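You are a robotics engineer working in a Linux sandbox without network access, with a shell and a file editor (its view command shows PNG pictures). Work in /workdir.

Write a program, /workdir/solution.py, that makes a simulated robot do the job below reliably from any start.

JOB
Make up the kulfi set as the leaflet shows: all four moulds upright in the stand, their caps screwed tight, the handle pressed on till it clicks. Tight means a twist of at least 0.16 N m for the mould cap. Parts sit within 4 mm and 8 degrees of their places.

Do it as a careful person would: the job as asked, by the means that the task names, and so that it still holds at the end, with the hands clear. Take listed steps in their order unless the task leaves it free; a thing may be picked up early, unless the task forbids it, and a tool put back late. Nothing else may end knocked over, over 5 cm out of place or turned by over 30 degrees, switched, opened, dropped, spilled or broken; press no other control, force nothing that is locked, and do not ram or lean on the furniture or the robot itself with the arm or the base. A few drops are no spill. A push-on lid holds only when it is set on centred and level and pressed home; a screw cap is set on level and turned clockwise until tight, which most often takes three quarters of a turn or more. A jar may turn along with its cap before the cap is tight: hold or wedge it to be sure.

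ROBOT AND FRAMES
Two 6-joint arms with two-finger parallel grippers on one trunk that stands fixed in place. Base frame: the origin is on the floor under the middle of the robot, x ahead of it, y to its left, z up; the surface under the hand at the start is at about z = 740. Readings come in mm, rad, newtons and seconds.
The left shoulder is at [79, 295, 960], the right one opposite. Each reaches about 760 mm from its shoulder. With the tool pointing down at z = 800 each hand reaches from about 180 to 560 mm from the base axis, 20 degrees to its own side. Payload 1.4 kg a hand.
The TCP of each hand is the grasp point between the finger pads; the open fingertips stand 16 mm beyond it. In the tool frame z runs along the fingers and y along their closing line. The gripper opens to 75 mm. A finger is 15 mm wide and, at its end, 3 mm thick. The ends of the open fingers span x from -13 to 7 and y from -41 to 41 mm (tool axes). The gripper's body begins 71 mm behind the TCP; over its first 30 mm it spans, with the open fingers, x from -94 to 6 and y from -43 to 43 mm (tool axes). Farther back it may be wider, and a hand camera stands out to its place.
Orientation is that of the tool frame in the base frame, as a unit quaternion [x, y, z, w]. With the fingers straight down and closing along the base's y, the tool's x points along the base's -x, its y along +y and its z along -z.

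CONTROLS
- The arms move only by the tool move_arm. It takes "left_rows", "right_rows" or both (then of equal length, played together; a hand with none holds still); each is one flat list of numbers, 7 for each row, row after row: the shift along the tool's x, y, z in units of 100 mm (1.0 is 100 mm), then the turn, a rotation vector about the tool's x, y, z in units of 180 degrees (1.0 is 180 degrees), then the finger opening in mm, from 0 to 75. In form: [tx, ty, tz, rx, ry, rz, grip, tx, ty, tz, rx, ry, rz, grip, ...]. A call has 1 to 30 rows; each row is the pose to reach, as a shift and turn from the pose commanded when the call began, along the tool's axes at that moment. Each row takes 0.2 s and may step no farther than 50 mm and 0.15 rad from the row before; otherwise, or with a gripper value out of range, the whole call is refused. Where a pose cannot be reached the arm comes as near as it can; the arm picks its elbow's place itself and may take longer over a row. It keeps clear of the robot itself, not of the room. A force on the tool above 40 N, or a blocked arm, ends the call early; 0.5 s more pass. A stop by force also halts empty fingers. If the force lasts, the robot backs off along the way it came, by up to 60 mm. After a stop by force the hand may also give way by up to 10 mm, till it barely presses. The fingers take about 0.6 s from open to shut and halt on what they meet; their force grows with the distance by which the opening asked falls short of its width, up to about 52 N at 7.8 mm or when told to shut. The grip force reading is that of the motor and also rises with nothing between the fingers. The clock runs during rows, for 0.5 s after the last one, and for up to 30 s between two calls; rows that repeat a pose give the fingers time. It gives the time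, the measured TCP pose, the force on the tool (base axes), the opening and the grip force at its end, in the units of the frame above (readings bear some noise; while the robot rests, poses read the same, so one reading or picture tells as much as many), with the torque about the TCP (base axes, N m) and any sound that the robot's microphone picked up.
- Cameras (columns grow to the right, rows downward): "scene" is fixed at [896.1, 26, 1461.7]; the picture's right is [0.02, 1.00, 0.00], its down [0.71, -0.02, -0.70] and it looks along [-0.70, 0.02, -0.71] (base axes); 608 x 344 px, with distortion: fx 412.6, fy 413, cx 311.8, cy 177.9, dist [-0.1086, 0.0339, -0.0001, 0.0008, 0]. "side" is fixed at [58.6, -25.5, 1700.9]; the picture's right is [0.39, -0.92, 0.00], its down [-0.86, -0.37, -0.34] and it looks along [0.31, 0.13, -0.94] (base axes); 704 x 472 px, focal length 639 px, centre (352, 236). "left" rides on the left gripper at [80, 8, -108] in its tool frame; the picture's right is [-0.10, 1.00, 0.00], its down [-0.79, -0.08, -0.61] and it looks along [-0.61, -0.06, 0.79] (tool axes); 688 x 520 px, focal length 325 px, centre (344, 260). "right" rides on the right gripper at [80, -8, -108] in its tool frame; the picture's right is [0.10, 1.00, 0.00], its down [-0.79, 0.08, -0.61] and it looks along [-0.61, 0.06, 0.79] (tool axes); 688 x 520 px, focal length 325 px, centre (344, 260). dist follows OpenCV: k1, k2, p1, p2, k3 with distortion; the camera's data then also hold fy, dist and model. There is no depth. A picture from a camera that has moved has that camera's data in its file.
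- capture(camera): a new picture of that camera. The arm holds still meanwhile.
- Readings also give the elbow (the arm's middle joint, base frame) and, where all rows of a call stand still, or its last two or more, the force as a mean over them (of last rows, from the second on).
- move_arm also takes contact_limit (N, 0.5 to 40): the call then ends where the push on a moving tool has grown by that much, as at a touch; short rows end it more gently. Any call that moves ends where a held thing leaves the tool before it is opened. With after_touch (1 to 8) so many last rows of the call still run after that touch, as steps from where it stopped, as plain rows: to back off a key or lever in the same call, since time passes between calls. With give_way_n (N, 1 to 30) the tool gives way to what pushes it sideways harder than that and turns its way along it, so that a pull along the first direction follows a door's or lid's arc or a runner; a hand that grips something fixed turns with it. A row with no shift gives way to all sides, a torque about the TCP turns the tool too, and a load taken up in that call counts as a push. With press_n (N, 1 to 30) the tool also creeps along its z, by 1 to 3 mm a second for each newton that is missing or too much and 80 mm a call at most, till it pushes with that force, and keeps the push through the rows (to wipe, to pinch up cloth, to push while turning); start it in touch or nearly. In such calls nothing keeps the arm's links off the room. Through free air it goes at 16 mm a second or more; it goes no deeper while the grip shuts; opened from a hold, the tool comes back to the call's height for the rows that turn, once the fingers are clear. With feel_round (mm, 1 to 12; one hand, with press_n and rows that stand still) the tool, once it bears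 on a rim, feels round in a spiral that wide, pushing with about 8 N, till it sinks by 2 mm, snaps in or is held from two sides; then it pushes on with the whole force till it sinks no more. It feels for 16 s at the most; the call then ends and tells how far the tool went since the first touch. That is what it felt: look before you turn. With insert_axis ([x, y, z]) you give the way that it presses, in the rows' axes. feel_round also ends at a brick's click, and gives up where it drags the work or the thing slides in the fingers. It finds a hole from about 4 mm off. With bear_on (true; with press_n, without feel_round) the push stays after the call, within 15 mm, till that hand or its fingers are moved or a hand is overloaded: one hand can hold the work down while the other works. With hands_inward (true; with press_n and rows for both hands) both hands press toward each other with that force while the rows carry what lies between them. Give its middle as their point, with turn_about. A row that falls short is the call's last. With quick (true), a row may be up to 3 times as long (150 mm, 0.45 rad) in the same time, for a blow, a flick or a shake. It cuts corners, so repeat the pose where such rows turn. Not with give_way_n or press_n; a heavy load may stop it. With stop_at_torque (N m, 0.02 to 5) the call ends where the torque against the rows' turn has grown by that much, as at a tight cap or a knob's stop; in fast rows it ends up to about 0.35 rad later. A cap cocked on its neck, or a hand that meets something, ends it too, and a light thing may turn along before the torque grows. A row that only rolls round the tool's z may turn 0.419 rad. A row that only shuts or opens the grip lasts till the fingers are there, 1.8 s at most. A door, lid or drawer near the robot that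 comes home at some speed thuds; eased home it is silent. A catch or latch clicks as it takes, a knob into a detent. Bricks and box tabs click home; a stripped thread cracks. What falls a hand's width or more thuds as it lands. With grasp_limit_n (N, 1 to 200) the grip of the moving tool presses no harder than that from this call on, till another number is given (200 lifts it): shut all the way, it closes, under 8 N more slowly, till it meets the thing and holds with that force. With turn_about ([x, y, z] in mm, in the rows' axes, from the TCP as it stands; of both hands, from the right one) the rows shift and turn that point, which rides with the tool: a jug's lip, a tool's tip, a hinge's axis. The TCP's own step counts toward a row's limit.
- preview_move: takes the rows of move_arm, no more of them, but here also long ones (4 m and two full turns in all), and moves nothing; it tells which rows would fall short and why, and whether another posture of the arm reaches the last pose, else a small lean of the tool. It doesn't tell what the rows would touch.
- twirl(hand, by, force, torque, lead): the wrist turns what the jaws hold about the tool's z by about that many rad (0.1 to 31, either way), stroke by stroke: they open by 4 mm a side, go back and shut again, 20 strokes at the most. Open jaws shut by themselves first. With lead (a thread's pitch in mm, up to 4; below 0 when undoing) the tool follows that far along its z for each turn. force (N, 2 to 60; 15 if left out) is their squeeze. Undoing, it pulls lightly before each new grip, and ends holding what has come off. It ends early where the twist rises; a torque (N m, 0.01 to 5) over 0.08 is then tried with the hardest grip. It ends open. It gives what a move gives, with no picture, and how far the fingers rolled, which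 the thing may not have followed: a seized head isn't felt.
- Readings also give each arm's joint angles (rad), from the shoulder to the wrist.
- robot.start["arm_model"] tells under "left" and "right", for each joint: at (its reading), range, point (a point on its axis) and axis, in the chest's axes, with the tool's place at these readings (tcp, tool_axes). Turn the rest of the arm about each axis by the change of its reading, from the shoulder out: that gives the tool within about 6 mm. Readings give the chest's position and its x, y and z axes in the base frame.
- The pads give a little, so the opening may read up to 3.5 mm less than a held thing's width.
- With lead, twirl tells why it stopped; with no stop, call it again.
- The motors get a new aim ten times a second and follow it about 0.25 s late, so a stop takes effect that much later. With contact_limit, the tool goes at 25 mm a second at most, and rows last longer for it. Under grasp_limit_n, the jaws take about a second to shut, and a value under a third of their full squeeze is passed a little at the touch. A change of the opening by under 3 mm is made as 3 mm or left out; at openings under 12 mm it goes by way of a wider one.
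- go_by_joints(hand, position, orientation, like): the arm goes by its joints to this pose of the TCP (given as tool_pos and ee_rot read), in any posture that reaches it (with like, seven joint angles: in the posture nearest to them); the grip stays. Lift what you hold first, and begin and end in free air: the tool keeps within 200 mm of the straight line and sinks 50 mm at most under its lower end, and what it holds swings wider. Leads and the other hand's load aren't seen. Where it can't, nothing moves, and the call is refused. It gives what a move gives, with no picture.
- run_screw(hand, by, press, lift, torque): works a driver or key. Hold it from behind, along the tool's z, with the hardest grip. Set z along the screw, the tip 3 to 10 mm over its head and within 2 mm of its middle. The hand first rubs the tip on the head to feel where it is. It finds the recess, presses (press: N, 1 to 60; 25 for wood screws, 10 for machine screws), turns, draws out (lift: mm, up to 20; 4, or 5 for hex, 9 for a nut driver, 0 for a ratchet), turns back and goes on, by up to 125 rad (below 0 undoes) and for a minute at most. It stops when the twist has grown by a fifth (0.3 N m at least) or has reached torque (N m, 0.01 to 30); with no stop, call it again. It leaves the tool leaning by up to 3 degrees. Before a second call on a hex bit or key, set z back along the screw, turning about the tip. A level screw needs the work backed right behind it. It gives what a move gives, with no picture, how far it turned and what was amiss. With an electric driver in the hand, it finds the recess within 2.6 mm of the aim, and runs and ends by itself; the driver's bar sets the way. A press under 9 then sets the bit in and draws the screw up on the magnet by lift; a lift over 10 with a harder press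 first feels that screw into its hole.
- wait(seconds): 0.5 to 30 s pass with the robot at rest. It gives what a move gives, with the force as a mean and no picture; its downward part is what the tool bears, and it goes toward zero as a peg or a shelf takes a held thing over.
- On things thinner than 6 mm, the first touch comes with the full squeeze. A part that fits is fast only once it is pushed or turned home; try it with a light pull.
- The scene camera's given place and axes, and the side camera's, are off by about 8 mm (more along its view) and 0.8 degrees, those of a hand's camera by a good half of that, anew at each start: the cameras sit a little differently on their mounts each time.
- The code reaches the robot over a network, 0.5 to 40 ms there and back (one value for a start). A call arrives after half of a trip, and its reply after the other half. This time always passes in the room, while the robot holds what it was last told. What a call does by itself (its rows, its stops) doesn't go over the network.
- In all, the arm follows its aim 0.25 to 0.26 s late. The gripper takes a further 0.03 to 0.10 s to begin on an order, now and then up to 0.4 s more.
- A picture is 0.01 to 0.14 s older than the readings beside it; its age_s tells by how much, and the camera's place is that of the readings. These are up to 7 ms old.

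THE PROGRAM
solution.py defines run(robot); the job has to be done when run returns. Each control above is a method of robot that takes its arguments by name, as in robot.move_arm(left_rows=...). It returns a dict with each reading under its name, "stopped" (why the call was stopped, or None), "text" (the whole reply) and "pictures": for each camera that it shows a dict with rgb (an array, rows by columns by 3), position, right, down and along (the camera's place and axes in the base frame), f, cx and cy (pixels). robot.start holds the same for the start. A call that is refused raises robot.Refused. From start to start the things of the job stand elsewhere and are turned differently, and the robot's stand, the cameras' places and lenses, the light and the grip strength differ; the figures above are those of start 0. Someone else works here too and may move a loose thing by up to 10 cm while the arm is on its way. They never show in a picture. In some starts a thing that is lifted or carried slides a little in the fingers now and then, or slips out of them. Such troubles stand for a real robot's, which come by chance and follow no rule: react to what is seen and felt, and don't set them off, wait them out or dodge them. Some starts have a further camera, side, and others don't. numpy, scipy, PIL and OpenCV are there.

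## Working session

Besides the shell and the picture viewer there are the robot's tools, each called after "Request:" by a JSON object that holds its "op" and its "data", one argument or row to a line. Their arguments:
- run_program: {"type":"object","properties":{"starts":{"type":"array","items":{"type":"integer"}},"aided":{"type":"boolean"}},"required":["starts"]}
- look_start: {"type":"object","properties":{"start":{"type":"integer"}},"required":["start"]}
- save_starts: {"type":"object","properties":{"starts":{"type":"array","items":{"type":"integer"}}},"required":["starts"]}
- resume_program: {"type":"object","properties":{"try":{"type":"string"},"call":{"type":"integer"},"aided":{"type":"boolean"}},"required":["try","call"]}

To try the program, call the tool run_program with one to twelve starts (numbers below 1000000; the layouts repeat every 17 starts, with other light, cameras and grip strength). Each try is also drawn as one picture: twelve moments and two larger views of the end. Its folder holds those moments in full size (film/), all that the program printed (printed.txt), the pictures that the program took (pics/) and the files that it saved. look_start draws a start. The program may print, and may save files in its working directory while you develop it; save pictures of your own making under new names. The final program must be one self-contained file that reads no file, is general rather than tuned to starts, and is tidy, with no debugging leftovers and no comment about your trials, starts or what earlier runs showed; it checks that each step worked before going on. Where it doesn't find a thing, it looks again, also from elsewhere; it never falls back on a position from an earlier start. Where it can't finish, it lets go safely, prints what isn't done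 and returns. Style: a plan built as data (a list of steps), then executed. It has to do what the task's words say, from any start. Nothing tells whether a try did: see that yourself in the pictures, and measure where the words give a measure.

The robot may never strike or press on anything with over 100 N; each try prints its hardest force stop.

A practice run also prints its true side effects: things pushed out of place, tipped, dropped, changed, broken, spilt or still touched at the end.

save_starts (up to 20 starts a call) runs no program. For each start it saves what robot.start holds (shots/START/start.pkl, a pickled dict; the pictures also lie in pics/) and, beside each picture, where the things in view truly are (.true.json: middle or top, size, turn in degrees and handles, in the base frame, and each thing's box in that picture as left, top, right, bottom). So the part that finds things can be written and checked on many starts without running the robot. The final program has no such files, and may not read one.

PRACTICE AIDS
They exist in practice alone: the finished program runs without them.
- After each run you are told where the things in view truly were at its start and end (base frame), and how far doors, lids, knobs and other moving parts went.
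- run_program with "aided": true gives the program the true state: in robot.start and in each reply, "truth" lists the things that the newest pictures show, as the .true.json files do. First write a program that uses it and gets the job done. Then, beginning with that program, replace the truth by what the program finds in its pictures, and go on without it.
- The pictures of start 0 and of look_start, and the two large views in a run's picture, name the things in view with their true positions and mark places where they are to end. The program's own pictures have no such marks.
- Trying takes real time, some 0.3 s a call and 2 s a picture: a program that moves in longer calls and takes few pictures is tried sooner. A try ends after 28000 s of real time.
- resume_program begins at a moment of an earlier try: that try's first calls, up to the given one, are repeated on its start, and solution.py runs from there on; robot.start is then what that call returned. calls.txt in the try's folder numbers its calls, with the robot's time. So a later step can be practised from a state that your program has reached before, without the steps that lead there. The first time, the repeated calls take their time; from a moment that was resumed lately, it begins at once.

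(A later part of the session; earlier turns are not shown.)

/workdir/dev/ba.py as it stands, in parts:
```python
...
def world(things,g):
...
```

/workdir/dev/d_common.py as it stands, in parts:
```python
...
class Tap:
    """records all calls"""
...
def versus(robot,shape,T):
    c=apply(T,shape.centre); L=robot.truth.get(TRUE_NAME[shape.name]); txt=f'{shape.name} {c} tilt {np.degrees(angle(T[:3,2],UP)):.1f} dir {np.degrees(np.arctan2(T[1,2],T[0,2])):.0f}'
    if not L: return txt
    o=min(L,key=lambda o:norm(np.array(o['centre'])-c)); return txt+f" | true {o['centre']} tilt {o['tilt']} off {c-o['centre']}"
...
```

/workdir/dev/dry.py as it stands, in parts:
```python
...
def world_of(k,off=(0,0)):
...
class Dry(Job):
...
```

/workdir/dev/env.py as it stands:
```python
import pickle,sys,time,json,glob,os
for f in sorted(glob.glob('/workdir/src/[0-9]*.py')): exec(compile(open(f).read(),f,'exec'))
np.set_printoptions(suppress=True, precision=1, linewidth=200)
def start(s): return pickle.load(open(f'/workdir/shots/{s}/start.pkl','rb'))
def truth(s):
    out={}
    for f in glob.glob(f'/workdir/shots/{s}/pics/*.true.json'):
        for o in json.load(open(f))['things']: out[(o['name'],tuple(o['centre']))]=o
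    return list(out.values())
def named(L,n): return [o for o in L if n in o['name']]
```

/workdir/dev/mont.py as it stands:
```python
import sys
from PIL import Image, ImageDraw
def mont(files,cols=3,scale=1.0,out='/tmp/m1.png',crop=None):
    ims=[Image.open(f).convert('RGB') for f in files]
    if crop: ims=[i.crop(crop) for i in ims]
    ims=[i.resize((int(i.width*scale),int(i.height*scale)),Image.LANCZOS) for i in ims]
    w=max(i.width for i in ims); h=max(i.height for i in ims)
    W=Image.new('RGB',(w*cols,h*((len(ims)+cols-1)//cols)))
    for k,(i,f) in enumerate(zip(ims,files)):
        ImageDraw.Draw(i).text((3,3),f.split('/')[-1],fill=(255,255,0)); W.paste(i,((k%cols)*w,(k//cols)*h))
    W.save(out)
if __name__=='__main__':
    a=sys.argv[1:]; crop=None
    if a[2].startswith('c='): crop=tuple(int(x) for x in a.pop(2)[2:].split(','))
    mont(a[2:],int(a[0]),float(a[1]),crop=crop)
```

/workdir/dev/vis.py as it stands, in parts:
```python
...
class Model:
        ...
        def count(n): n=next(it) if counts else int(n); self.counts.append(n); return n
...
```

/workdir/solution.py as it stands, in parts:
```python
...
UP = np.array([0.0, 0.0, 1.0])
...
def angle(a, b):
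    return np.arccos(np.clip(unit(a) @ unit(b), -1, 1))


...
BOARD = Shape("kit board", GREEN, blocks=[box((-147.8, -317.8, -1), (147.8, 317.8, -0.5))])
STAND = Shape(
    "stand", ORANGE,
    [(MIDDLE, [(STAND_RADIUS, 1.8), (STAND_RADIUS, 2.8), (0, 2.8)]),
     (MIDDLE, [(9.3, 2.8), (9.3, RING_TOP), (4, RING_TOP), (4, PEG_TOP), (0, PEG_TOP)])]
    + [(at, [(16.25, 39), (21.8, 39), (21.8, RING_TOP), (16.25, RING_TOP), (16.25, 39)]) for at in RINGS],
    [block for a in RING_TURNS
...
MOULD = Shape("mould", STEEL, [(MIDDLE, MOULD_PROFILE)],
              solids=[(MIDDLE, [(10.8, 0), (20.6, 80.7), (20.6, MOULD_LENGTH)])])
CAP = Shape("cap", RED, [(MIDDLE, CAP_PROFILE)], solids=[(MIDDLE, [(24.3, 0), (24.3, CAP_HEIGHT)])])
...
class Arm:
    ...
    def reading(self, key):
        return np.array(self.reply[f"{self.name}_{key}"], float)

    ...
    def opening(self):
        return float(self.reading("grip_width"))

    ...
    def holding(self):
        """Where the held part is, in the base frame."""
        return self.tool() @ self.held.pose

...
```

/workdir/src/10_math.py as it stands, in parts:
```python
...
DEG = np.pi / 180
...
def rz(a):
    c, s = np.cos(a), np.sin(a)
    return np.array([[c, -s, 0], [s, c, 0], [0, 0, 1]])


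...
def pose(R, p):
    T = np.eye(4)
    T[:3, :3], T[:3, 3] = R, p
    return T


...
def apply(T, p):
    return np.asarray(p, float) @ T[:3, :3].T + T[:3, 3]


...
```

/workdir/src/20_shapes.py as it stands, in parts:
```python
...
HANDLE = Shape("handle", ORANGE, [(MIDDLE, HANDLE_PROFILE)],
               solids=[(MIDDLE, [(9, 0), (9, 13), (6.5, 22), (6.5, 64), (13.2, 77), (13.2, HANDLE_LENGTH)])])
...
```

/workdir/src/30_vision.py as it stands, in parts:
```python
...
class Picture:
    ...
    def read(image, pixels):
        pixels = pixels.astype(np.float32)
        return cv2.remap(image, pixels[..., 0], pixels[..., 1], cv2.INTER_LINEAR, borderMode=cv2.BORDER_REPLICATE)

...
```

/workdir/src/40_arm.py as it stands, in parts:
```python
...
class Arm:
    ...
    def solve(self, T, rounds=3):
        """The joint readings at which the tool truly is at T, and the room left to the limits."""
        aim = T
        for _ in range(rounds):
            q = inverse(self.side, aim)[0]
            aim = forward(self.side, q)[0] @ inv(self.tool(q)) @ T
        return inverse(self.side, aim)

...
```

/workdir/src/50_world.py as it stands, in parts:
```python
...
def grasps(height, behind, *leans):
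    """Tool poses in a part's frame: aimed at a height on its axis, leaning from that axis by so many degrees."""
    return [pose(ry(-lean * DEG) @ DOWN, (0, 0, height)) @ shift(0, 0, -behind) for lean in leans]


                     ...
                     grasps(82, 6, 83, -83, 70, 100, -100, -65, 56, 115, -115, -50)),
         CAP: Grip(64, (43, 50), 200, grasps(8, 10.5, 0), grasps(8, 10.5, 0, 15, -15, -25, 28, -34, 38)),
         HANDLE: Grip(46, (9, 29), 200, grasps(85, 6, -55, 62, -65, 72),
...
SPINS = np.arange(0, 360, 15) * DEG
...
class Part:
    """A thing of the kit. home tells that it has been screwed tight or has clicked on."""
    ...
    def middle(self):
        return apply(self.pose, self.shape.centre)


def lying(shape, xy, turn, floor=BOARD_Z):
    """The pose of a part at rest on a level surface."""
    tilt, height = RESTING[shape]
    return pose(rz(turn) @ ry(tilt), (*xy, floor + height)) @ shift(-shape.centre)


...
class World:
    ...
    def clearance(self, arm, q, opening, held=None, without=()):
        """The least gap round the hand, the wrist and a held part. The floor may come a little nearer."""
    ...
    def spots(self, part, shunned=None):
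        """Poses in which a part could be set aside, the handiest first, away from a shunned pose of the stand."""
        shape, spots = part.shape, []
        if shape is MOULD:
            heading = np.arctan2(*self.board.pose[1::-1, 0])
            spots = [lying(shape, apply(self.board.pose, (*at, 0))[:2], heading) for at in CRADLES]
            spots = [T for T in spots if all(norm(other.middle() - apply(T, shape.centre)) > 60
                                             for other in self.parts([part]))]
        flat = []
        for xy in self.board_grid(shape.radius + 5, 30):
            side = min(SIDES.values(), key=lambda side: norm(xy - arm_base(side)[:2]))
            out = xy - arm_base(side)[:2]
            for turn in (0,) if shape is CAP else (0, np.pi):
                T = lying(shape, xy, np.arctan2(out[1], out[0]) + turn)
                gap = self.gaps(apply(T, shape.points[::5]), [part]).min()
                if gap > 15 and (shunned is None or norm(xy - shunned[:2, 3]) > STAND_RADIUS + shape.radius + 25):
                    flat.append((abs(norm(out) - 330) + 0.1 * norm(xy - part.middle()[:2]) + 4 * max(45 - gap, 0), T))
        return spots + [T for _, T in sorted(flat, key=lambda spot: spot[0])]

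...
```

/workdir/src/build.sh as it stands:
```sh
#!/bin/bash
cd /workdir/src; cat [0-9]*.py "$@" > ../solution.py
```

```bash
cd /workdir && sed -i 's/grasps(8, 10.5, 0, 15, -15, -25, 28, -34, 38))/grasps(8, 10.5, 0, 15, -15, -25, 28, -34, 38, 50, 62))/' src/50_world.py && cat > /tmp/t.py <<'E'
import sys; sys.argv=['x']
exec(open('/workdir/dev/dry.py').read())
k=10
class R: start=start(k)
j=Dry(R); w,h=world_of(k); j.world=w
part=Part(HANDLE,lying(HANDLE,h['centre'][:2],120*DEG)); w.loose.append(part)
print([ (p.shape.name,p.middle()) for p in w.loose]); print(apply(part.pose,[(0,0,0),(0,0,97)]))
for arm in j.arms:
  for hgt in (8,45,85):
    for lean in (87,-87,70,-70,105,-105,55,-55,120,-120):
        out=[]
        for spin in SPINS:
            tool=part.pose@pose(rz(spin),np.zeros(3))@grasps(hgt,6,lean)[0]
            if tool[2,2]<-0.2 and abs(tool[2,1])<0.75:
                q,room=arm.solve(tool,1); 
                if room>0: out.append((round(tool[2,1],2),round(room,2),round(w.clearance(arm,q,46,without=[part])),round(w.clearance(arm,q,30,without=[part]))))
        if out: print(arm.name,hgt,lean,[tuple(map(float,o)) for o in out])
E
python3 /tmp/t.py; python3 dev/dry.py 7
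```

```text
[('mould', array([248. , 245. , 768.3])), ('mould', array([248. , 320. , 768.3])), ('mould', array([383. , 245. , 768.3])), ('mould', array([383. , 320. , 768.3])), ('cap', array([ 339., -154.,  760.])), ('cap', array([223.,  73., 760.])), ('cap', array([ 225., -203.,  760.])), ('cap', array([340., -69., 760.])), ('handle', array([210. , -12. , 763.5]))]
[[234.3 -54.1 761.2]
 [185.9  29.8 765.8]]
left 8 -87 [(0.71, 0.43, -40.0, -40.0), (0.5, 0.6, -17.0, -17.0), (0.26, 0.71, -5.0, -5.0), (0.0, 0.76, 6.0, 6.0), (-0.26, 0.76, -1.0, 1.0), (-0.5, 0.72, -6.0, -2.0), (-0.71, 0.62, -10.0, -6.0)]
left 8 -70 [(0.71, 0.71, -53.0, -53.0), (0.5, 0.97, -42.0, -42.0), (0.26, 1.14, -29.0, -29.0), (0.0, 1.1, -10.0, -10.0), (-0.26, 1.1, -2.0, 0.0), (-0.5, 0.99, -7.0, -3.0), (-0.71, 0.73, -10.0, -7.0)]
left 8 -105 [(0.26, 0.15, -3.0, -1.0), (0.0, 0.21, 3.0, 3.0), (-0.26, 0.21, -3.0, -1.0), (-0.5, 0.13, -8.0, -4.0)]
left 8 -55 [(0.71, 0.69, -52.0, -52.0), (0.5, 0.88, -42.0, -42.0), (0.26, 0.82, -31.0, -31.0), (0.0, 0.79, -20.0, -20.0), (-0.26, 0.78, -9.0, -9.0), (-0.5, 0.8, -7.0, -3.0), (-0.71, 0.75, -11.0, -5.0)]
left 45 -87 [(0.71, 0.53, -51.0, -51.0), (0.5, 0.7, -36.0, -36.0), (0.26, 0.8, -20.0, -20.0), (0.0, 0.85, -4.0, -1.0), (-0.26, 0.86, 1.0, 3.0), (-0.5, 0.82, -4.0, 0.0), (-0.71, 0.71, -8.0, -7.0)]
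left 45 -70 [(0.71, 0.71, -52.0, -52.0), (0.5, 0.96, -47.0, -47.0), (0.26, 0.97, -34.0, -34.0), (0.0, 0.92, -29.0, -29.0), (-0.26, 0.92, -11.0, -11.0), (-0.5, 0.94, -5.0, -1.0), (-0.71, 0.72, -9.0, -3.0)]
left 45 -105 [(0.5, 0.2, -20.0, -20.0), (0.26, 0.32, -7.0, -5.0), (0.0, 0.38, 5.0, 5.0), (-0.26, 0.37, -1.0, 1.0), (-0.5, 0.3, -6.0, -2.0), (-0.71, 0.15, -9.0, -6.0)]
left 45 -55 [(0.71, 0.67, -51.0, -51.0), (0.5, 0.73, -51.0, -51.0), (0.26, 0.67, -49.0, -49.0), (0.0, 0.63, -38.0, -38.0), (-0.26, 0.62, -27.0, -27.0), (-0.5, 0.64, -18.0, -18.0), (-0.71, 0.68, -10.0, -10.0)]
left 85 -87 [(0.71, 0.61, -52.0, -52.0), (0.5, 0.78, -53.0, -53.0), (0.26, 0.89, -37.0, -37.0), (0.0, 0.94, -24.0, -21.0), (-0.26, 0.95, -7.0, 0.0), (-0.5, 0.9, -2.0, 2.0), (-0.71, 0.78, -6.0, -6.0)]
left 85 -70 [(0.71, 0.71, -52.0, -52.0), (0.5, 0.87, -52.0, -52.0), (0.26, 0.79, -39.0, -39.0), (0.0, 0.74, -33.0, -31.0), (-0.26, 0.74, -31.0, -31.0), (-0.5, 0.77, -14.0, -14.0), (-0.71, 0.72, -7.0, -2.0)]
left 85 -105 [(0.71, 0.16, -66.0, -66.0), (0.5, 0.34, -40.0, -40.0), (0.26, 0.46, -27.0, -25.0), (0.0, 0.51, -13.0, -7.0), (-0.26, 0.5, 1.0, 3.0), (-0.5, 0.44, -4.0, 0.0), (-0.71, 0.3, -8.0, -2.0)]
left 85 -55 [(0.71, 0.65, -53.0, -53.0), (0.5, 0.58, -53.0, -53.0), (0.26, 0.5, -56.0, -56.0), (0.0, 0.46, -55.0, -55.0), (-0.26, 0.45, -47.0, -47.0), (-0.5, 0.47, -38.0, -38.0), (-0.71, 0.52, -30.0, -30.0)]
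left 85 -120 [(0.26, 0.09, -18.0, -13.0), (0.0, 0.14, -5.0, 2.0), (-0.26, 0.13, 0.0, 2.0), (-0.5, 0.05, -5.0, -1.0)]
right 8 87 [(0.0, 0.96, -28.0, -26.0), (0.26, 0.67, -12.0, -6.0), (0.5, 0.33, -6.0, -2.0), (-0.71, 0.38, -55.0, -55.0), (-0.5, 0.52, -50.0, -50.0), (-0.26, 0.72, -41.0, -41.0)]
right 8 -87 [(0.71, 0.04, -43.0, -43.0), (0.5, 0.06, -24.0, -24.0), (0.26, 0.11, -11.0, -11.0), (0.0, 0.17, 2.0, 2.0), (-0.26, 0.23, -1.0, 1.0), (-0.5, 0.29, -6.0, -2.0), (-0.71, 0.04, -10.0, -6.0)]
right 8 70 [(0.0, 0.78, -37.0, -37.0), (0.26, 0.5, -27.0, -24.0), (0.5, 0.19, -15.0, -10.0), (-0.71, 0.68, -68.0, -68.0), (-0.5, 0.8, -52.0, -52.0), (-0.26, 0.96, -41.0, -41.0)]
right 8 -70 [(-0.26, 0.09, -6.0, -6.0), (-0.5, 0.18, -7.0, -3.0)]
right 8 105 [(0.0, 0.8, -10.0, -8.0), (0.26, 0.82, -2.0, 0.0), (0.5, 0.45, -7.0, -3.0), (0.71, 0.07, -11.0, -7.0), (-0.71, 0.15, -51.0, -51.0), (-0.5, 0.31, -42.0, -42.0), (-0.26, 0.53, -27.0, -23.0)]
right 8 -105 [(0.71, 0.08, -30.0, -30.0), (0.5, 0.22, -8.0, -7.0), (0.26, 0.31, -3.0, -1.0), (0.0, 0.34, 3.0, 3.0), (-0.26, 0.37, -3.0, -1.0), (-0.5, 0.41, -8.0, -4.0), (-0.71, 0.16, -11.0, -6.0)]
right 8 55 [(0.0, 0.55, -35.0, -35.0), (0.26, 0.31, -31.0, -31.0), (0.5, 0.05, -28.0, -28.0), (-0.71, 0.62, -72.0, -72.0), (-0.5, 0.81, -61.0, -61.0), (-0.26, 0.75, -45.0, -45.0)]
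right 8 -55 [(-0.5, 0.07, -12.0, -12.0)]
right 8 120 [(0.0, 0.71, 2.0, 4.0), (0.26, 0.76, -2.0, 0.0), (0.5, 0.53, -7.0, -3.0), (0.71, 0.15, -11.0, -5.0), (-0.71, 0.06, -50.0, -50.0), (-0.5, 0.21, -34.0, -31.0), (-0.26, 0.44, -18.0, -11.0)]
right 8 -120 [(0.71, 0.1, -25.0, -25.0), (0.5, 0.28, -9.0, -5.0), (0.26, 0.45, -4.0, -2.0), (0.0, 0.47, 2.0, 2.0), (-0.26, 0.49, -4.0, -2.0), (-0.5, 0.5, -9.0, -6.0), (-0.71, 0.25, -15.0, -11.0)]
right 45 87 [(0.0, 0.95, -38.0, -33.0), (0.26, 0.63, -25.0, -24.0), (0.5, 0.28, -13.0, -7.0), (-0.71, 0.51, -53.0, -53.0), (-0.5, 0.65, -51.0, -51.0), (-0.26, 0.84, -39.0, -39.0)]
right 45 -87 [(0.0, 0.05, -4.0, -3.0), (-0.26, 0.13, 1.0, 3.0), (-0.5, 0.21, -4.0, 0.0), (-0.71, 0.01, -8.0, -7.0)]
right 45 70 [(0.0, 0.69, -53.0, -53.0), (0.26, 0.41, -42.0, -42.0), (0.5, 0.11, -34.0, -28.0), (-0.71, 0.72, -66.0, -66.0), (-0.5, 0.94, -50.0, -50.0), (-0.26, 0.95, -52.0, -52.0)]
right 45 -70 [(-0.5, 0.11, -7.0, -7.0)]
right 45 105 [(0.0, 0.87, -22.0, -19.0), (0.26, 0.82, -9.0, -2.0), (0.5, 0.45, -5.0, -1.0), (0.71, 0.06, -9.0, -5.0), (-0.71, 0.25, -53.0, -53.0), (-0.5, 0.4, -48.0, -48.0), (-0.26, 0.61, -37.0, -31.0)]
right 45 -105 [(0.71, 0.12, -40.0, -40.0), (0.5, 0.14, -19.0, -19.0), (0.26, 0.16, -7.0, -5.0), (0.0, 0.2, 5.0, 5.0), (-0.26, 0.25, -1.0, 1.0), (-0.5, 0.31, -6.0, -2.0), (-0.71, 0.17, -9.0, -6.0)]
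right 45 55 [(0.0, 0.43, -47.0, -47.0), (0.26, 0.2, -42.0, -42.0), (-0.71, 0.64, -73.0, -73.0), (-0.5, 0.78, -70.0, -70.0), (-0.26, 0.62, -63.0, -63.0)]
right 45 120 [(0.0, 0.74, -11.0, -6.0), (0.26, 0.89, -1.0, 2.0), (0.5, 0.58, -6.0, -2.0), (0.71, 0.18, -9.0, -7.0), (-0.71, 0.13, -52.0, -52.0), (-0.5, 0.27, -39.0, -39.0), (-0.26, 0.48, -28.0, -22.0)]
right 45 -120 [(0.71, 0.04, -31.0, -31.0), (0.5, 0.27, -9.0, -9.0), (0.26, 0.29, -2.0, 0.0), (0.0, 0.31, 4.0, 4.0), (-0.26, 0.35, -2.0, 0.0), (-0.5, 0.39, -7.0, -3.0), (-0.71, 0.29, -14.0, -10.0)]
right 85 87 [(0.0, 0.88, -39.0, -39.0), (0.26, 0.57, -38.0, -31.0), (0.5, 0.22, -24.0, -23.0), (-0.71, 0.67, -51.0, -51.0), (-0.5, 0.8, -53.0, -53.0), (-0.26, 0.98, -39.0, -38.0)]
right 85 -87 [(-0.26, 0.03, -7.0, -2.0), (-0.5, 0.13, -2.0, 2.0)]
right 85 70 [(0.0, 0.59, -53.0, -53.0), (0.26, 0.31, -47.0, -47.0), (-0.71, 0.71, -64.0, -64.0), (-0.5, 0.94, -52.0, -52.0), (-0.26, 0.83, -53.0, -53.0)]
right 85 -70 [(-0.5, 0.04, -27.0, -27.0)]
right 85 105 [(0.0, 0.96, -33.0, -30.0), (0.26, 0.82, -20.0, -18.0), (0.5, 0.45, -6.0, -2.0), (0.71, 0.03, -7.0, -1.0), (-0.71, 0.38, -52.0, -52.0), (-0.5, 0.52, -51.0, -51.0), (-0.26, 0.72, -40.0, -38.0)]
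right 85 -105 [(0.71, 0.02, -46.0, -46.0), (0.5, 0.0, -40.0, -40.0), (0.26, 0.02, -27.0, -25.0), (0.0, 0.07, -13.0, -7.0), (-0.26, 0.13, 1.0, 3.0), (-0.5, 0.2, -4.0, 0.0), (-0.71, 0.17, -8.0, -2.0)]
right 85 55 [(0.0, 0.28, -58.0, -58.0), (0.26, 0.05, -54.0, -54.0), (-0.71, 0.65, -75.0, -75.0), (-0.5, 0.62, -68.0, -68.0), (-0.26, 0.47, -61.0, -61.0)]
right 85 120 [(0.0, 0.8, -26.0, -19.0), (0.26, 0.91, -11.0, -5.0), (0.5, 0.63, -4.0, 0.0), (0.71, 0.21, -7.0, -2.0), (-0.71, 0.23, -53.0, -53.0), (-0.5, 0.36, -46.0, -46.0), (-0.26, 0.56, -40.0, -34.0)]
right 85 -120 [(0.71, 0.06, -37.0, -37.0), (0.5, 0.12, -25.0, -25.0), (0.26, 0.12, -17.0, -12.0), (0.0, 0.15, -5.0, 2.0), (-0.26, 0.2, 0.0, 2.0), (-0.5, 0.26, -5.0, -1.0), (-0.71, 0.32, -12.0, -6.0)]
7 board [415.   5.] spare -62.0 handle [317.0, 14.0, 763.0] 80 9
   stand to [361.2   5.2] 104.0 22.0 ['handle']
  handle [317  14] r 87 0.2 -> [ 353 -227]True
   carry ('left', np.float64(0.15))
  mould [348 270] l 70 0.1;  mould [348 195] l 70 0.2;  mould [483 195] l 100 0.2 -> [348 195]  mould [348 195] l 70 0.2;  mould [483 270] l 100 0.2 -> [348 195]  mould [348 195] l 70 0.3;  cap [ 321 -294] r 0 0.8 screw l;  cap [ 404 -281] r 0 0.2 screw l;  cap [ 423 -169] r 0 0.0 screw r;  cap [ 575 -265] r 50 1.0 -> [ 456 -274]  cap [ 456 -274] r 0 0.2 screw r;  handle [ 353 -227] r 72 0.4;   time 13
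```

```bash
cd /workdir && sed -i 's/for turn in (0,) if shape is CAP else (0, np.pi):\n                T = lying/X/' src/50_world.py && python3 - <<'E'
def sub(f,a,b,n=1):
    s=open(f).read(); assert s.count(a)>=1,(f,a); open(f,'w').write(s.replace(a,b,n))
sub('/workdir/src/50_world.py','''            for turn in (0,) if shape is CAP else (0, np.pi):
                T = lying(shape, xy, np.arctan2(out[1], out[0]) + turn)''','''            for turn in (0,) if shape is CAP else (0, 180, 90, -90):
                T = lying(shape, xy, np.arctan2(out[1], out[0]) + turn * DEG)''')
sub('/workdir/src/70_job.py','[:60]\n','[:80]\n')
E
python3 dev/dry.py 10
cat > dev/d2.py <<'E'
# ---- dev only: logging, state saving, resuming
import base64, io, zlib
SHAPES={s.name:s for s in (BOARD,STAND,MOULD,CAP,HANDLE)}
class Pk(pickle.Pickler):
    def persistent_id(s,o):
        if isinstance(o,Shape): return o.name
        if isinstance(o,Tap): return 'robot'
def dump_state(job):
    b=io.BytesIO(); arms=[{k:v for k,v in a.__dict__.items() if k not in('reply','sightings')} for a in job.arms]
    Pk(b).dump(({k:v for k,v in job.__dict__.items() if k not in ('arms','robot')},arms)); return b.getvalue()
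def load_state(job,data):
    class U(pickle.Unpickler):
        def persistent_load(s,i): return job.robot if i=='robot' else SHAPES[i]
        def find_class(s,m,n): return globals()[n] if n in ('Part','World') else super().find_class(m,n)
    d,arms=U(io.BytesIO(data)).load(); job.__dict__.update(d)
    for a,x in zip(job.arms,arms): a.__dict__.update(x)
STATE=None; BASE=0; UNTIL=None; STOP_ON_FAIL=False; VERBOSE=True
def wrap(cls,name,after):
    old=getattr(cls,name)
    def f(s,*a,**k):
        r=old(s,*a,**k); after(s,r,*a,**k); return r
    setattr(cls,name,f)
def N(s): return '#%d'%(BASE+len(s.robot.log))
def instrument():
    wrap(Arm,'settle',lambda s,r,T,*a,**k: print('    ',N(s),'settle %.1f'%r,T[:3,3],'trim',s.trim*1e3) if VERBOSE or r>(a[0] if a else .7)*1.5 else None)
    wrap(Job,'shut',lambda s,r,arm,shape: print('    ',N(s),'shut',shape.name,arm.name,arm.opening(),arm.tool()[:3,3],'z',arm.tool()[:3,2]*90))
    def lk(s,r,arm):
        if arm.held and VERBOSE: print('    ',N(s),'held',versus(s.robot,arm.held.shape,arm.holding()),'in tool',apply(arm.held.pose,arm.held.shape.centre),np.degrees(arm.held.pose[:3,2]))
    wrap(Workplace,'look',lk)
    wrap(Workplace,'relocate',lambda s,r,p,part: print('    ',N(s),'seen',versus(s.robot,part.shape,part.pose)) if VERBOSE else None)
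    wrap(Job,'sunk',lambda s,r,arm,ring: print('    ',N(s),'sunk %.1f'%r,'F',arm.reading('ft_force'),'tilt %.1f'%np.degrees(angle(arm.holding()[:3,2],UP))))
    wrap(Job,'stroke',lambda s,r,*a: print('    ',N(s),'stroke',[float(v) for v in r] if hasattr(r,'__iter__') else r))
    def sv(s,r):
        print('    ',N(s),'fitted',[(k[0].name,k[1]) for k in s.world.fitted])
        for p in [s.world.stand]+s.world.loose: print('       ',versus(s.robot,p.shape,p.pose))
    wrap(Workplace,'survey',sv)
_run=run; _Job=Job
class Stop(BaseException): pass
def run(robot):
    global Job,PLAN
    robot=Tap(robot); instrument(); job=_Job(robot)
    if STATE: load_state(job,zlib.decompress(base64.b64decode(STATE)))
    def logged(step):
        def action(job,*a):
            n=BASE+len(robot.log); open(f'state_{n}.pkl','wb').write(dump_state(job))
            print(f'#{n} == {step.title}  (real {time.time()-robot.t0:.0f}, busy {robot.busy:.0f}, t {robot.log[-1][2].get("t") if robot.log else 0})')
            if UNTIL and step.title.startswith(UNTIL): raise Stop()
            try: return getattr(job,step.action.__name__)(*a)
            except Failed:
                print(N(job),'FAILED at',[f.name for f in traceback.extract_tb(__import__('sys').exc_info()[2])][1:])
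                if STOP_ON_FAIL: traceback.print_exc(limit=0); raise Stop()
                raise
        return step._replace(action=action)
    PLAN=[logged(s) for s in PLAN]; Job=lambda r: job
    try: _run(robot)
    except Stop: pass
    except Exception: traceback.print_exc()
    print('end real',round(time.time()-robot.t0),'calls',len(robot.log))
    pickle.dump(robot.log,open('log.pkl','wb'))
E
cat > dev/mkdev.sh <<'E'
#!/bin/bash
# mkdev.sh [RUN CALL] -- "python settings"
cd /workdir; S=""
if [ -n "$2" ]; then S=$(python3 -c "import zlib,base64;print('BASE=$2; STATE=%r'%base64.b64encode(zlib.compress(open('runs/$1/state_$2.pkl','rb').read())))"); fi
printf '%s\n%s\n' "$S" "$3" > /tmp/settings.py
src/build.sh ../dev/d_common.py ../dev/d2.py $4 /tmp/settings.py
E
chmod +x dev/mkdev.sh; dev/mkdev.sh "" "" "STOP_ON_FAIL=True"; python3 -c "import ast;ast.parse(open('solution.py').read())"
```

```text
10 board [315.  55.] spare -17.0 handle [210.0, -12.0, 763.0] 120 9
   stand to [349.2  15.2] 43.0 23.0 ['cap']
  cap [340 -69] r 0 0.0 -> [ 386 -224]True
   carry ('right', np.float64(0.05))
  mould [248 320] l 63 0.0;  mould [248 245] l 63 0.1;  mould [383 245] l 83 0.0 -> [248 245]  mould [248 245] l 63 0.1;  mould [383 320] l 83 0.0 -> [248 245]  mould [248 245] l 63 0.2;  cap [ 386 -224] r 0 0.7 screw l;  cap [ 339 -154] r 0 0.2 screw l;  cap [223  73] l 15 1.6 -> [ 356 -134]  cap [ 356 -134] r 0 0.0 screw r;  cap [ 225 -203] r 15 0.6 -> [ 356 -164]  cap [ 356 -164] r 0 0.2 screw r;  handle [210 -12] r 105 2.1 -> [ 373 -207]  handle [ 373 -207] r 62 0.4;   time 34
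```

Request:
{"op": "run_program", "data": {
  "starts": [0],
  "aided": true
}}

```text
start 0: the program ran to its end; ended at 114 s after 46 calls; force stops 0; side effects: none; picture: runs/017_start0/film.png
truly, at the start (base frame, mm): kulfi mould middle [298.0, 245.0, 768.0], turned -90.0 degrees; kulfi mould middle [298.0, 320.0, 768.0], turned -90.0 degrees; kulfi mould middle [433.0, 245.0, 768.0], turned -90.0 degrees; kulfi mould middle [433.0, 320.0, 768.0], turned -90.0 degrees; mould cap middle [282.0, 121.0, 760.0], turned 65.0 degrees; mould cap middle [363.0, -234.0, 760.0], turned -110.0 degrees; mould cap middle [456.0, -157.0, 760.0], turned 74.0 degrees; mould cap middle [289.0, -102.0, 760.0], turned 138.0 degrees; stand handle middle [266.0, -197.0, 763.0], turned -87.0 degrees; green kit board middle [365.0, 55.0, 750.0], turned -90.0 degrees; kulfi stand middle [415.0, 55.0, 779.0], turned -90.0 degrees; kulfi set leaflet middle [640.0, 60.0, 873.0], turned -94.0 degrees
truly, at the end (base frame, mm): kulfi mould middle [298.0, 245.0, 768.0], turned -90.0 degrees; kulfi mould middle [298.0, 320.0, 768.0], turned -90.0 degrees; kulfi mould middle [433.0, 245.0, 768.0], turned -90.0 degrees; kulfi mould middle [433.0, 320.0, 768.0], turned -90.0 degrees; mould cap middle [282.0, 121.0, 760.0], turned 65.0 degrees; mould cap middle [363.0, -234.0, 760.0], turned -110.0 degrees; mould cap middle [456.0, -157.0, 760.0], turned 74.0 degrees; mould cap middle [289.0, -102.0, 760.0], turned 138.0 degrees; stand handle middle [266.0, -197.0, 763.0], turned -87.0 degrees
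#0 == calibrate the arms  (real 0, busy 0, t 0)
Traceback (most recent call last):
  File "solution.py", line 1672, in run
    try: _run(robot)
         ~~~~^^^^^^^
  File "solution.py", line 1583, in run
    step.action(job, *step.arguments)
    ~~~~~~~~~~~^^^^^^^^^^^^^^^^^^^^^^
  File "solution.py", line 1662, in action
    n=BASE+len(robot.log); open(f'state_{n}.pkl','wb').write(dump_state(job))
                                                             ~~~~~~~~~~^^^^^
  File "solution.py", line 1627, in dump_state
    Pk(b).dump(({k:v for k,v in job.__dict__.items() if k not in ('arms','robot')},arms)); return b.getvalue()
    ~~~~~~~~~~^^^^^^^^^^^^^^^^^^^^^^^^^^^^^^^^^^^^^^^^^^^^^^^^^^^^^^^^^^^^^^^^^^^^^^^^^^^
_pickle.PicklingError: Can't pickle <class '<run_path>.World'>: import of module '<run_path>' failed
end real 99 calls 46
```

```bash
cd /workdir && python3 - <<'E'
def sub(f,a,b,n=1):
    s=open(f).read(); assert s.count(a)>=1,(f,a); open(f,'w').write(s.replace(a,b,n))
sub('dev/d2.py',"        if isinstance(o,Tap): return 'robot'\n","        if isinstance(o,Tap): return 'robot'\n        if o is World or o is Part: return o.__name__\n")
sub('dev/d2.py',"else SHAPES[i]","else SHAPES.get(i) or globals()[i]")
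E
cat > /tmp/t.py <<'E'
import sys; sys.argv=['x']
exec(open('/workdir/dev/dry.py').read()); exec(open('/workdir/dev/d_common.py').read()); exec(open('/workdir/dev/d2.py').read())
class R: start=start(0); Refused=Exception
j=Job(Tap(R)); j.world=world_of(0)[0]; b=dump_state(j); k=Job(Tap(R)); load_state(k,b); print(len(b),k.world.loose[0].shape is MOULD)
E
python3 /tmp/t.py && dev/mkdev.sh "" "" "STOP_ON_FAIL=True"
```

```text
9870 True
```

Request:
{"op": "run_program", "data": {
  "starts": [0],
  "aided": true
}}

```text
start 0: the program ran to its end; ended at 180 s after 88 calls; force stops 0; side effects: kulfi mould1 is still touched; picture: runs/018_start0/film.png
truly, at the start (base frame, mm): kulfi mould middle [298.0, 245.0, 768.0], turned -90.0 degrees; kulfi mould middle [298.0, 320.0, 768.0], turned -90.0 degrees; kulfi mould middle [433.0, 245.0, 768.0], turned -90.0 degrees; kulfi mould middle [433.0, 320.0, 768.0], turned -90.0 degrees; mould cap middle [282.0, 121.0, 760.0], turned 65.0 degrees; mould cap middle [363.0, -234.0, 760.0], turned -110.0 degrees; mould cap middle [456.0, -157.0, 760.0], turned 74.0 degrees; mould cap middle [289.0, -102.0, 760.0], turned 138.0 degrees; stand handle middle [266.0, -197.0, 763.0], turned -87.0 degrees; green kit board middle [365.0, 55.0, 750.0], turned -90.0 degrees; kulfi stand middle [415.0, 55.0, 779.0], turned -90.0 degrees; kulfi set leaflet middle [640.0, 60.0, 873.0], turned -94.0 degrees
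truly, at the end (base frame, mm): kulfi mould middle [298.0, 245.0, 768.0], turned -90.0 degrees; kulfi mould middle [412.0, -27.0, 861.0], turned -149.0 degrees; kulfi mould middle [433.0, 245.0, 768.0], turned -90.0 degrees; kulfi mould middle [433.0, 320.0, 768.0], turned -90.0 degrees; mould cap middle [282.0, 121.0, 760.0], turned 65.0 degrees; mould cap middle [363.0, -234.0, 760.0], turned -110.0 degrees; mould cap middle [456.0, -157.0, 760.0], turned 74.0 degrees; mould cap middle [289.0, -102.0, 760.0], turned 138.0 degrees; stand handle middle [267.0, -197.0, 764.0], turned -19.0 degrees; kulfi stand middle [374.0, 11.0, 779.0], turned -90.0 degrees; green kit board middle [365.0, 55.0, 750.0], turned -90.0 degrees; kulfi set leaflet middle [640.0, 60.0, 873.0], turned -94.0 degrees
#0 == calibrate the arms  (real 0, busy 0, t 0)
#47 == find the parts  (real 104, busy 94, t None)
     #60 fitted []
        stand [414.8  55.3 778.6] tilt 0.2 dir 97 | true [415.0, 55.0, 779.0] tilt 0 off [-0.2  0.3 -0.4]
        cap [ 363.  -235.4  759.9] tilt 0.0 dir 168 | true [363.0, -234.0, 760.0] tilt 0 off [ 0.  -1.4 -0.1]
        cap [ 288.5 -102.8  758.6] tilt 0.0 dir 117 | true [289.0, -102.0, 760.0] tilt 0 off [-0.5 -0.8 -1.4]
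        cap [ 456.  -157.5  759.9] tilt 0.0 dir 157 | true [456.0, -157.0, 760.0] tilt 0 off [-0.  -0.5 -0.1]
        cap [281.2 121.6 759. ] tilt 0.0 dir -167 | true [282.0, 121.0, 760.0] tilt 0 off [-0.8  0.6 -1. ]
        handle [ 265.8 -198.2  763.1] tilt 87.3 dir 93 | true [266.0, -197.0, 763.0] tilt 87 off [-0.2 -1.2  0.1]
        mould [294.2 323.6 768.4] tilt 83.0 dir 0 | true [298.0, 320.0, 768.0] tilt 83 off [-3.8  3.6  0.4]
        mould [432.9 246.4 767.5] tilt 83.0 dir 0 | true [433.0, 245.0, 768.0] tilt 83 off [-0.1  1.4 -0.5]
        mould [434.2 322.  767.7] tilt 83.0 dir -0 | true [433.0, 320.0, 768.0] tilt 83 off [ 1.2  2.  -0.3]
        mould [298.2 246.6 765.1] tilt 83.7 dir 1 | true [298.0, 245.0, 768.0] tilt 83 off [ 0.2  1.6 -2.9]
#60 == bring the stand within reach  (real 123, busy 110, t None)
     #63 seen stand [415.5  56.3 779.6] tilt 0.1 dir 52 | true [415.0, 55.0, 779.0] tilt 0 off [0.5 1.3 0.6]
     #65 settle 1.3 [409.3  56.3 834.2] trim [-4.5  5.6  5.2 -6.3  0.5 -5.4]
     #66 settle 0.6 [413.1  56.3 812.5] trim [-4.5  5.6  5.2 -6.3  0.5 -5.4]
     #67 shut stand left 7.7 [413.9  57.3 812.6] z [ 15.6  -0.4 -88.6]
     #75 seen stand [374.8  11.4 780. ] tilt 0.1 dir 142 | true [374.0, 11.0, 779.0] tilt 0 off [0.8 0.4 1. ]
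#75 == stand mould 1 upright  (real 151, busy 138, t None)
     #77 seen mould [295.5 322.2 768.9] tilt 83.0 dir -0 | true [298.0, 320.0, 768.0] tilt 83 off [-2.5  2.2  0.9]
     #79 settle 0.1 [338.6 322.  799.3] trim [ 3.5 10.7 -5.8 -1.  -2.1 -1. ]
     #83 settle 0.9 [331.  322.  778.6] trim [ 2.9 -3.1  3.2 -4.8  3.2 -1.3]
     #84 shut mould left 40.7 [330.1 322.  778.3] z [-30.7   0.1 -84.6]
     #86 held mould [310.4 322.5 814.4] tilt 84.1 dir -0 | true [313.0, 321.0, 812.0] tilt 83 off [-2.6  1.5  2.4] in tool [30.8 -0.2 19.3] [-51.6   0.5 -24.9]
#88 FAILED at ['seat_mould', 'f', 'look']
<run_path>.Failed: the mould is not in the fingers as it should be
end real 172 calls 88
```

```bash
cd /workdir && ls runs/018_start0/pics | tail -8 && python3 dev/mont.py 2 1 $(ls runs/018_start0/pics/*.png | tail -4)
```

```text
095_left.json
095_left.png
097_left.json
097_left.png
107_left.json
107_left.png
110_left.json
110_left.png
```

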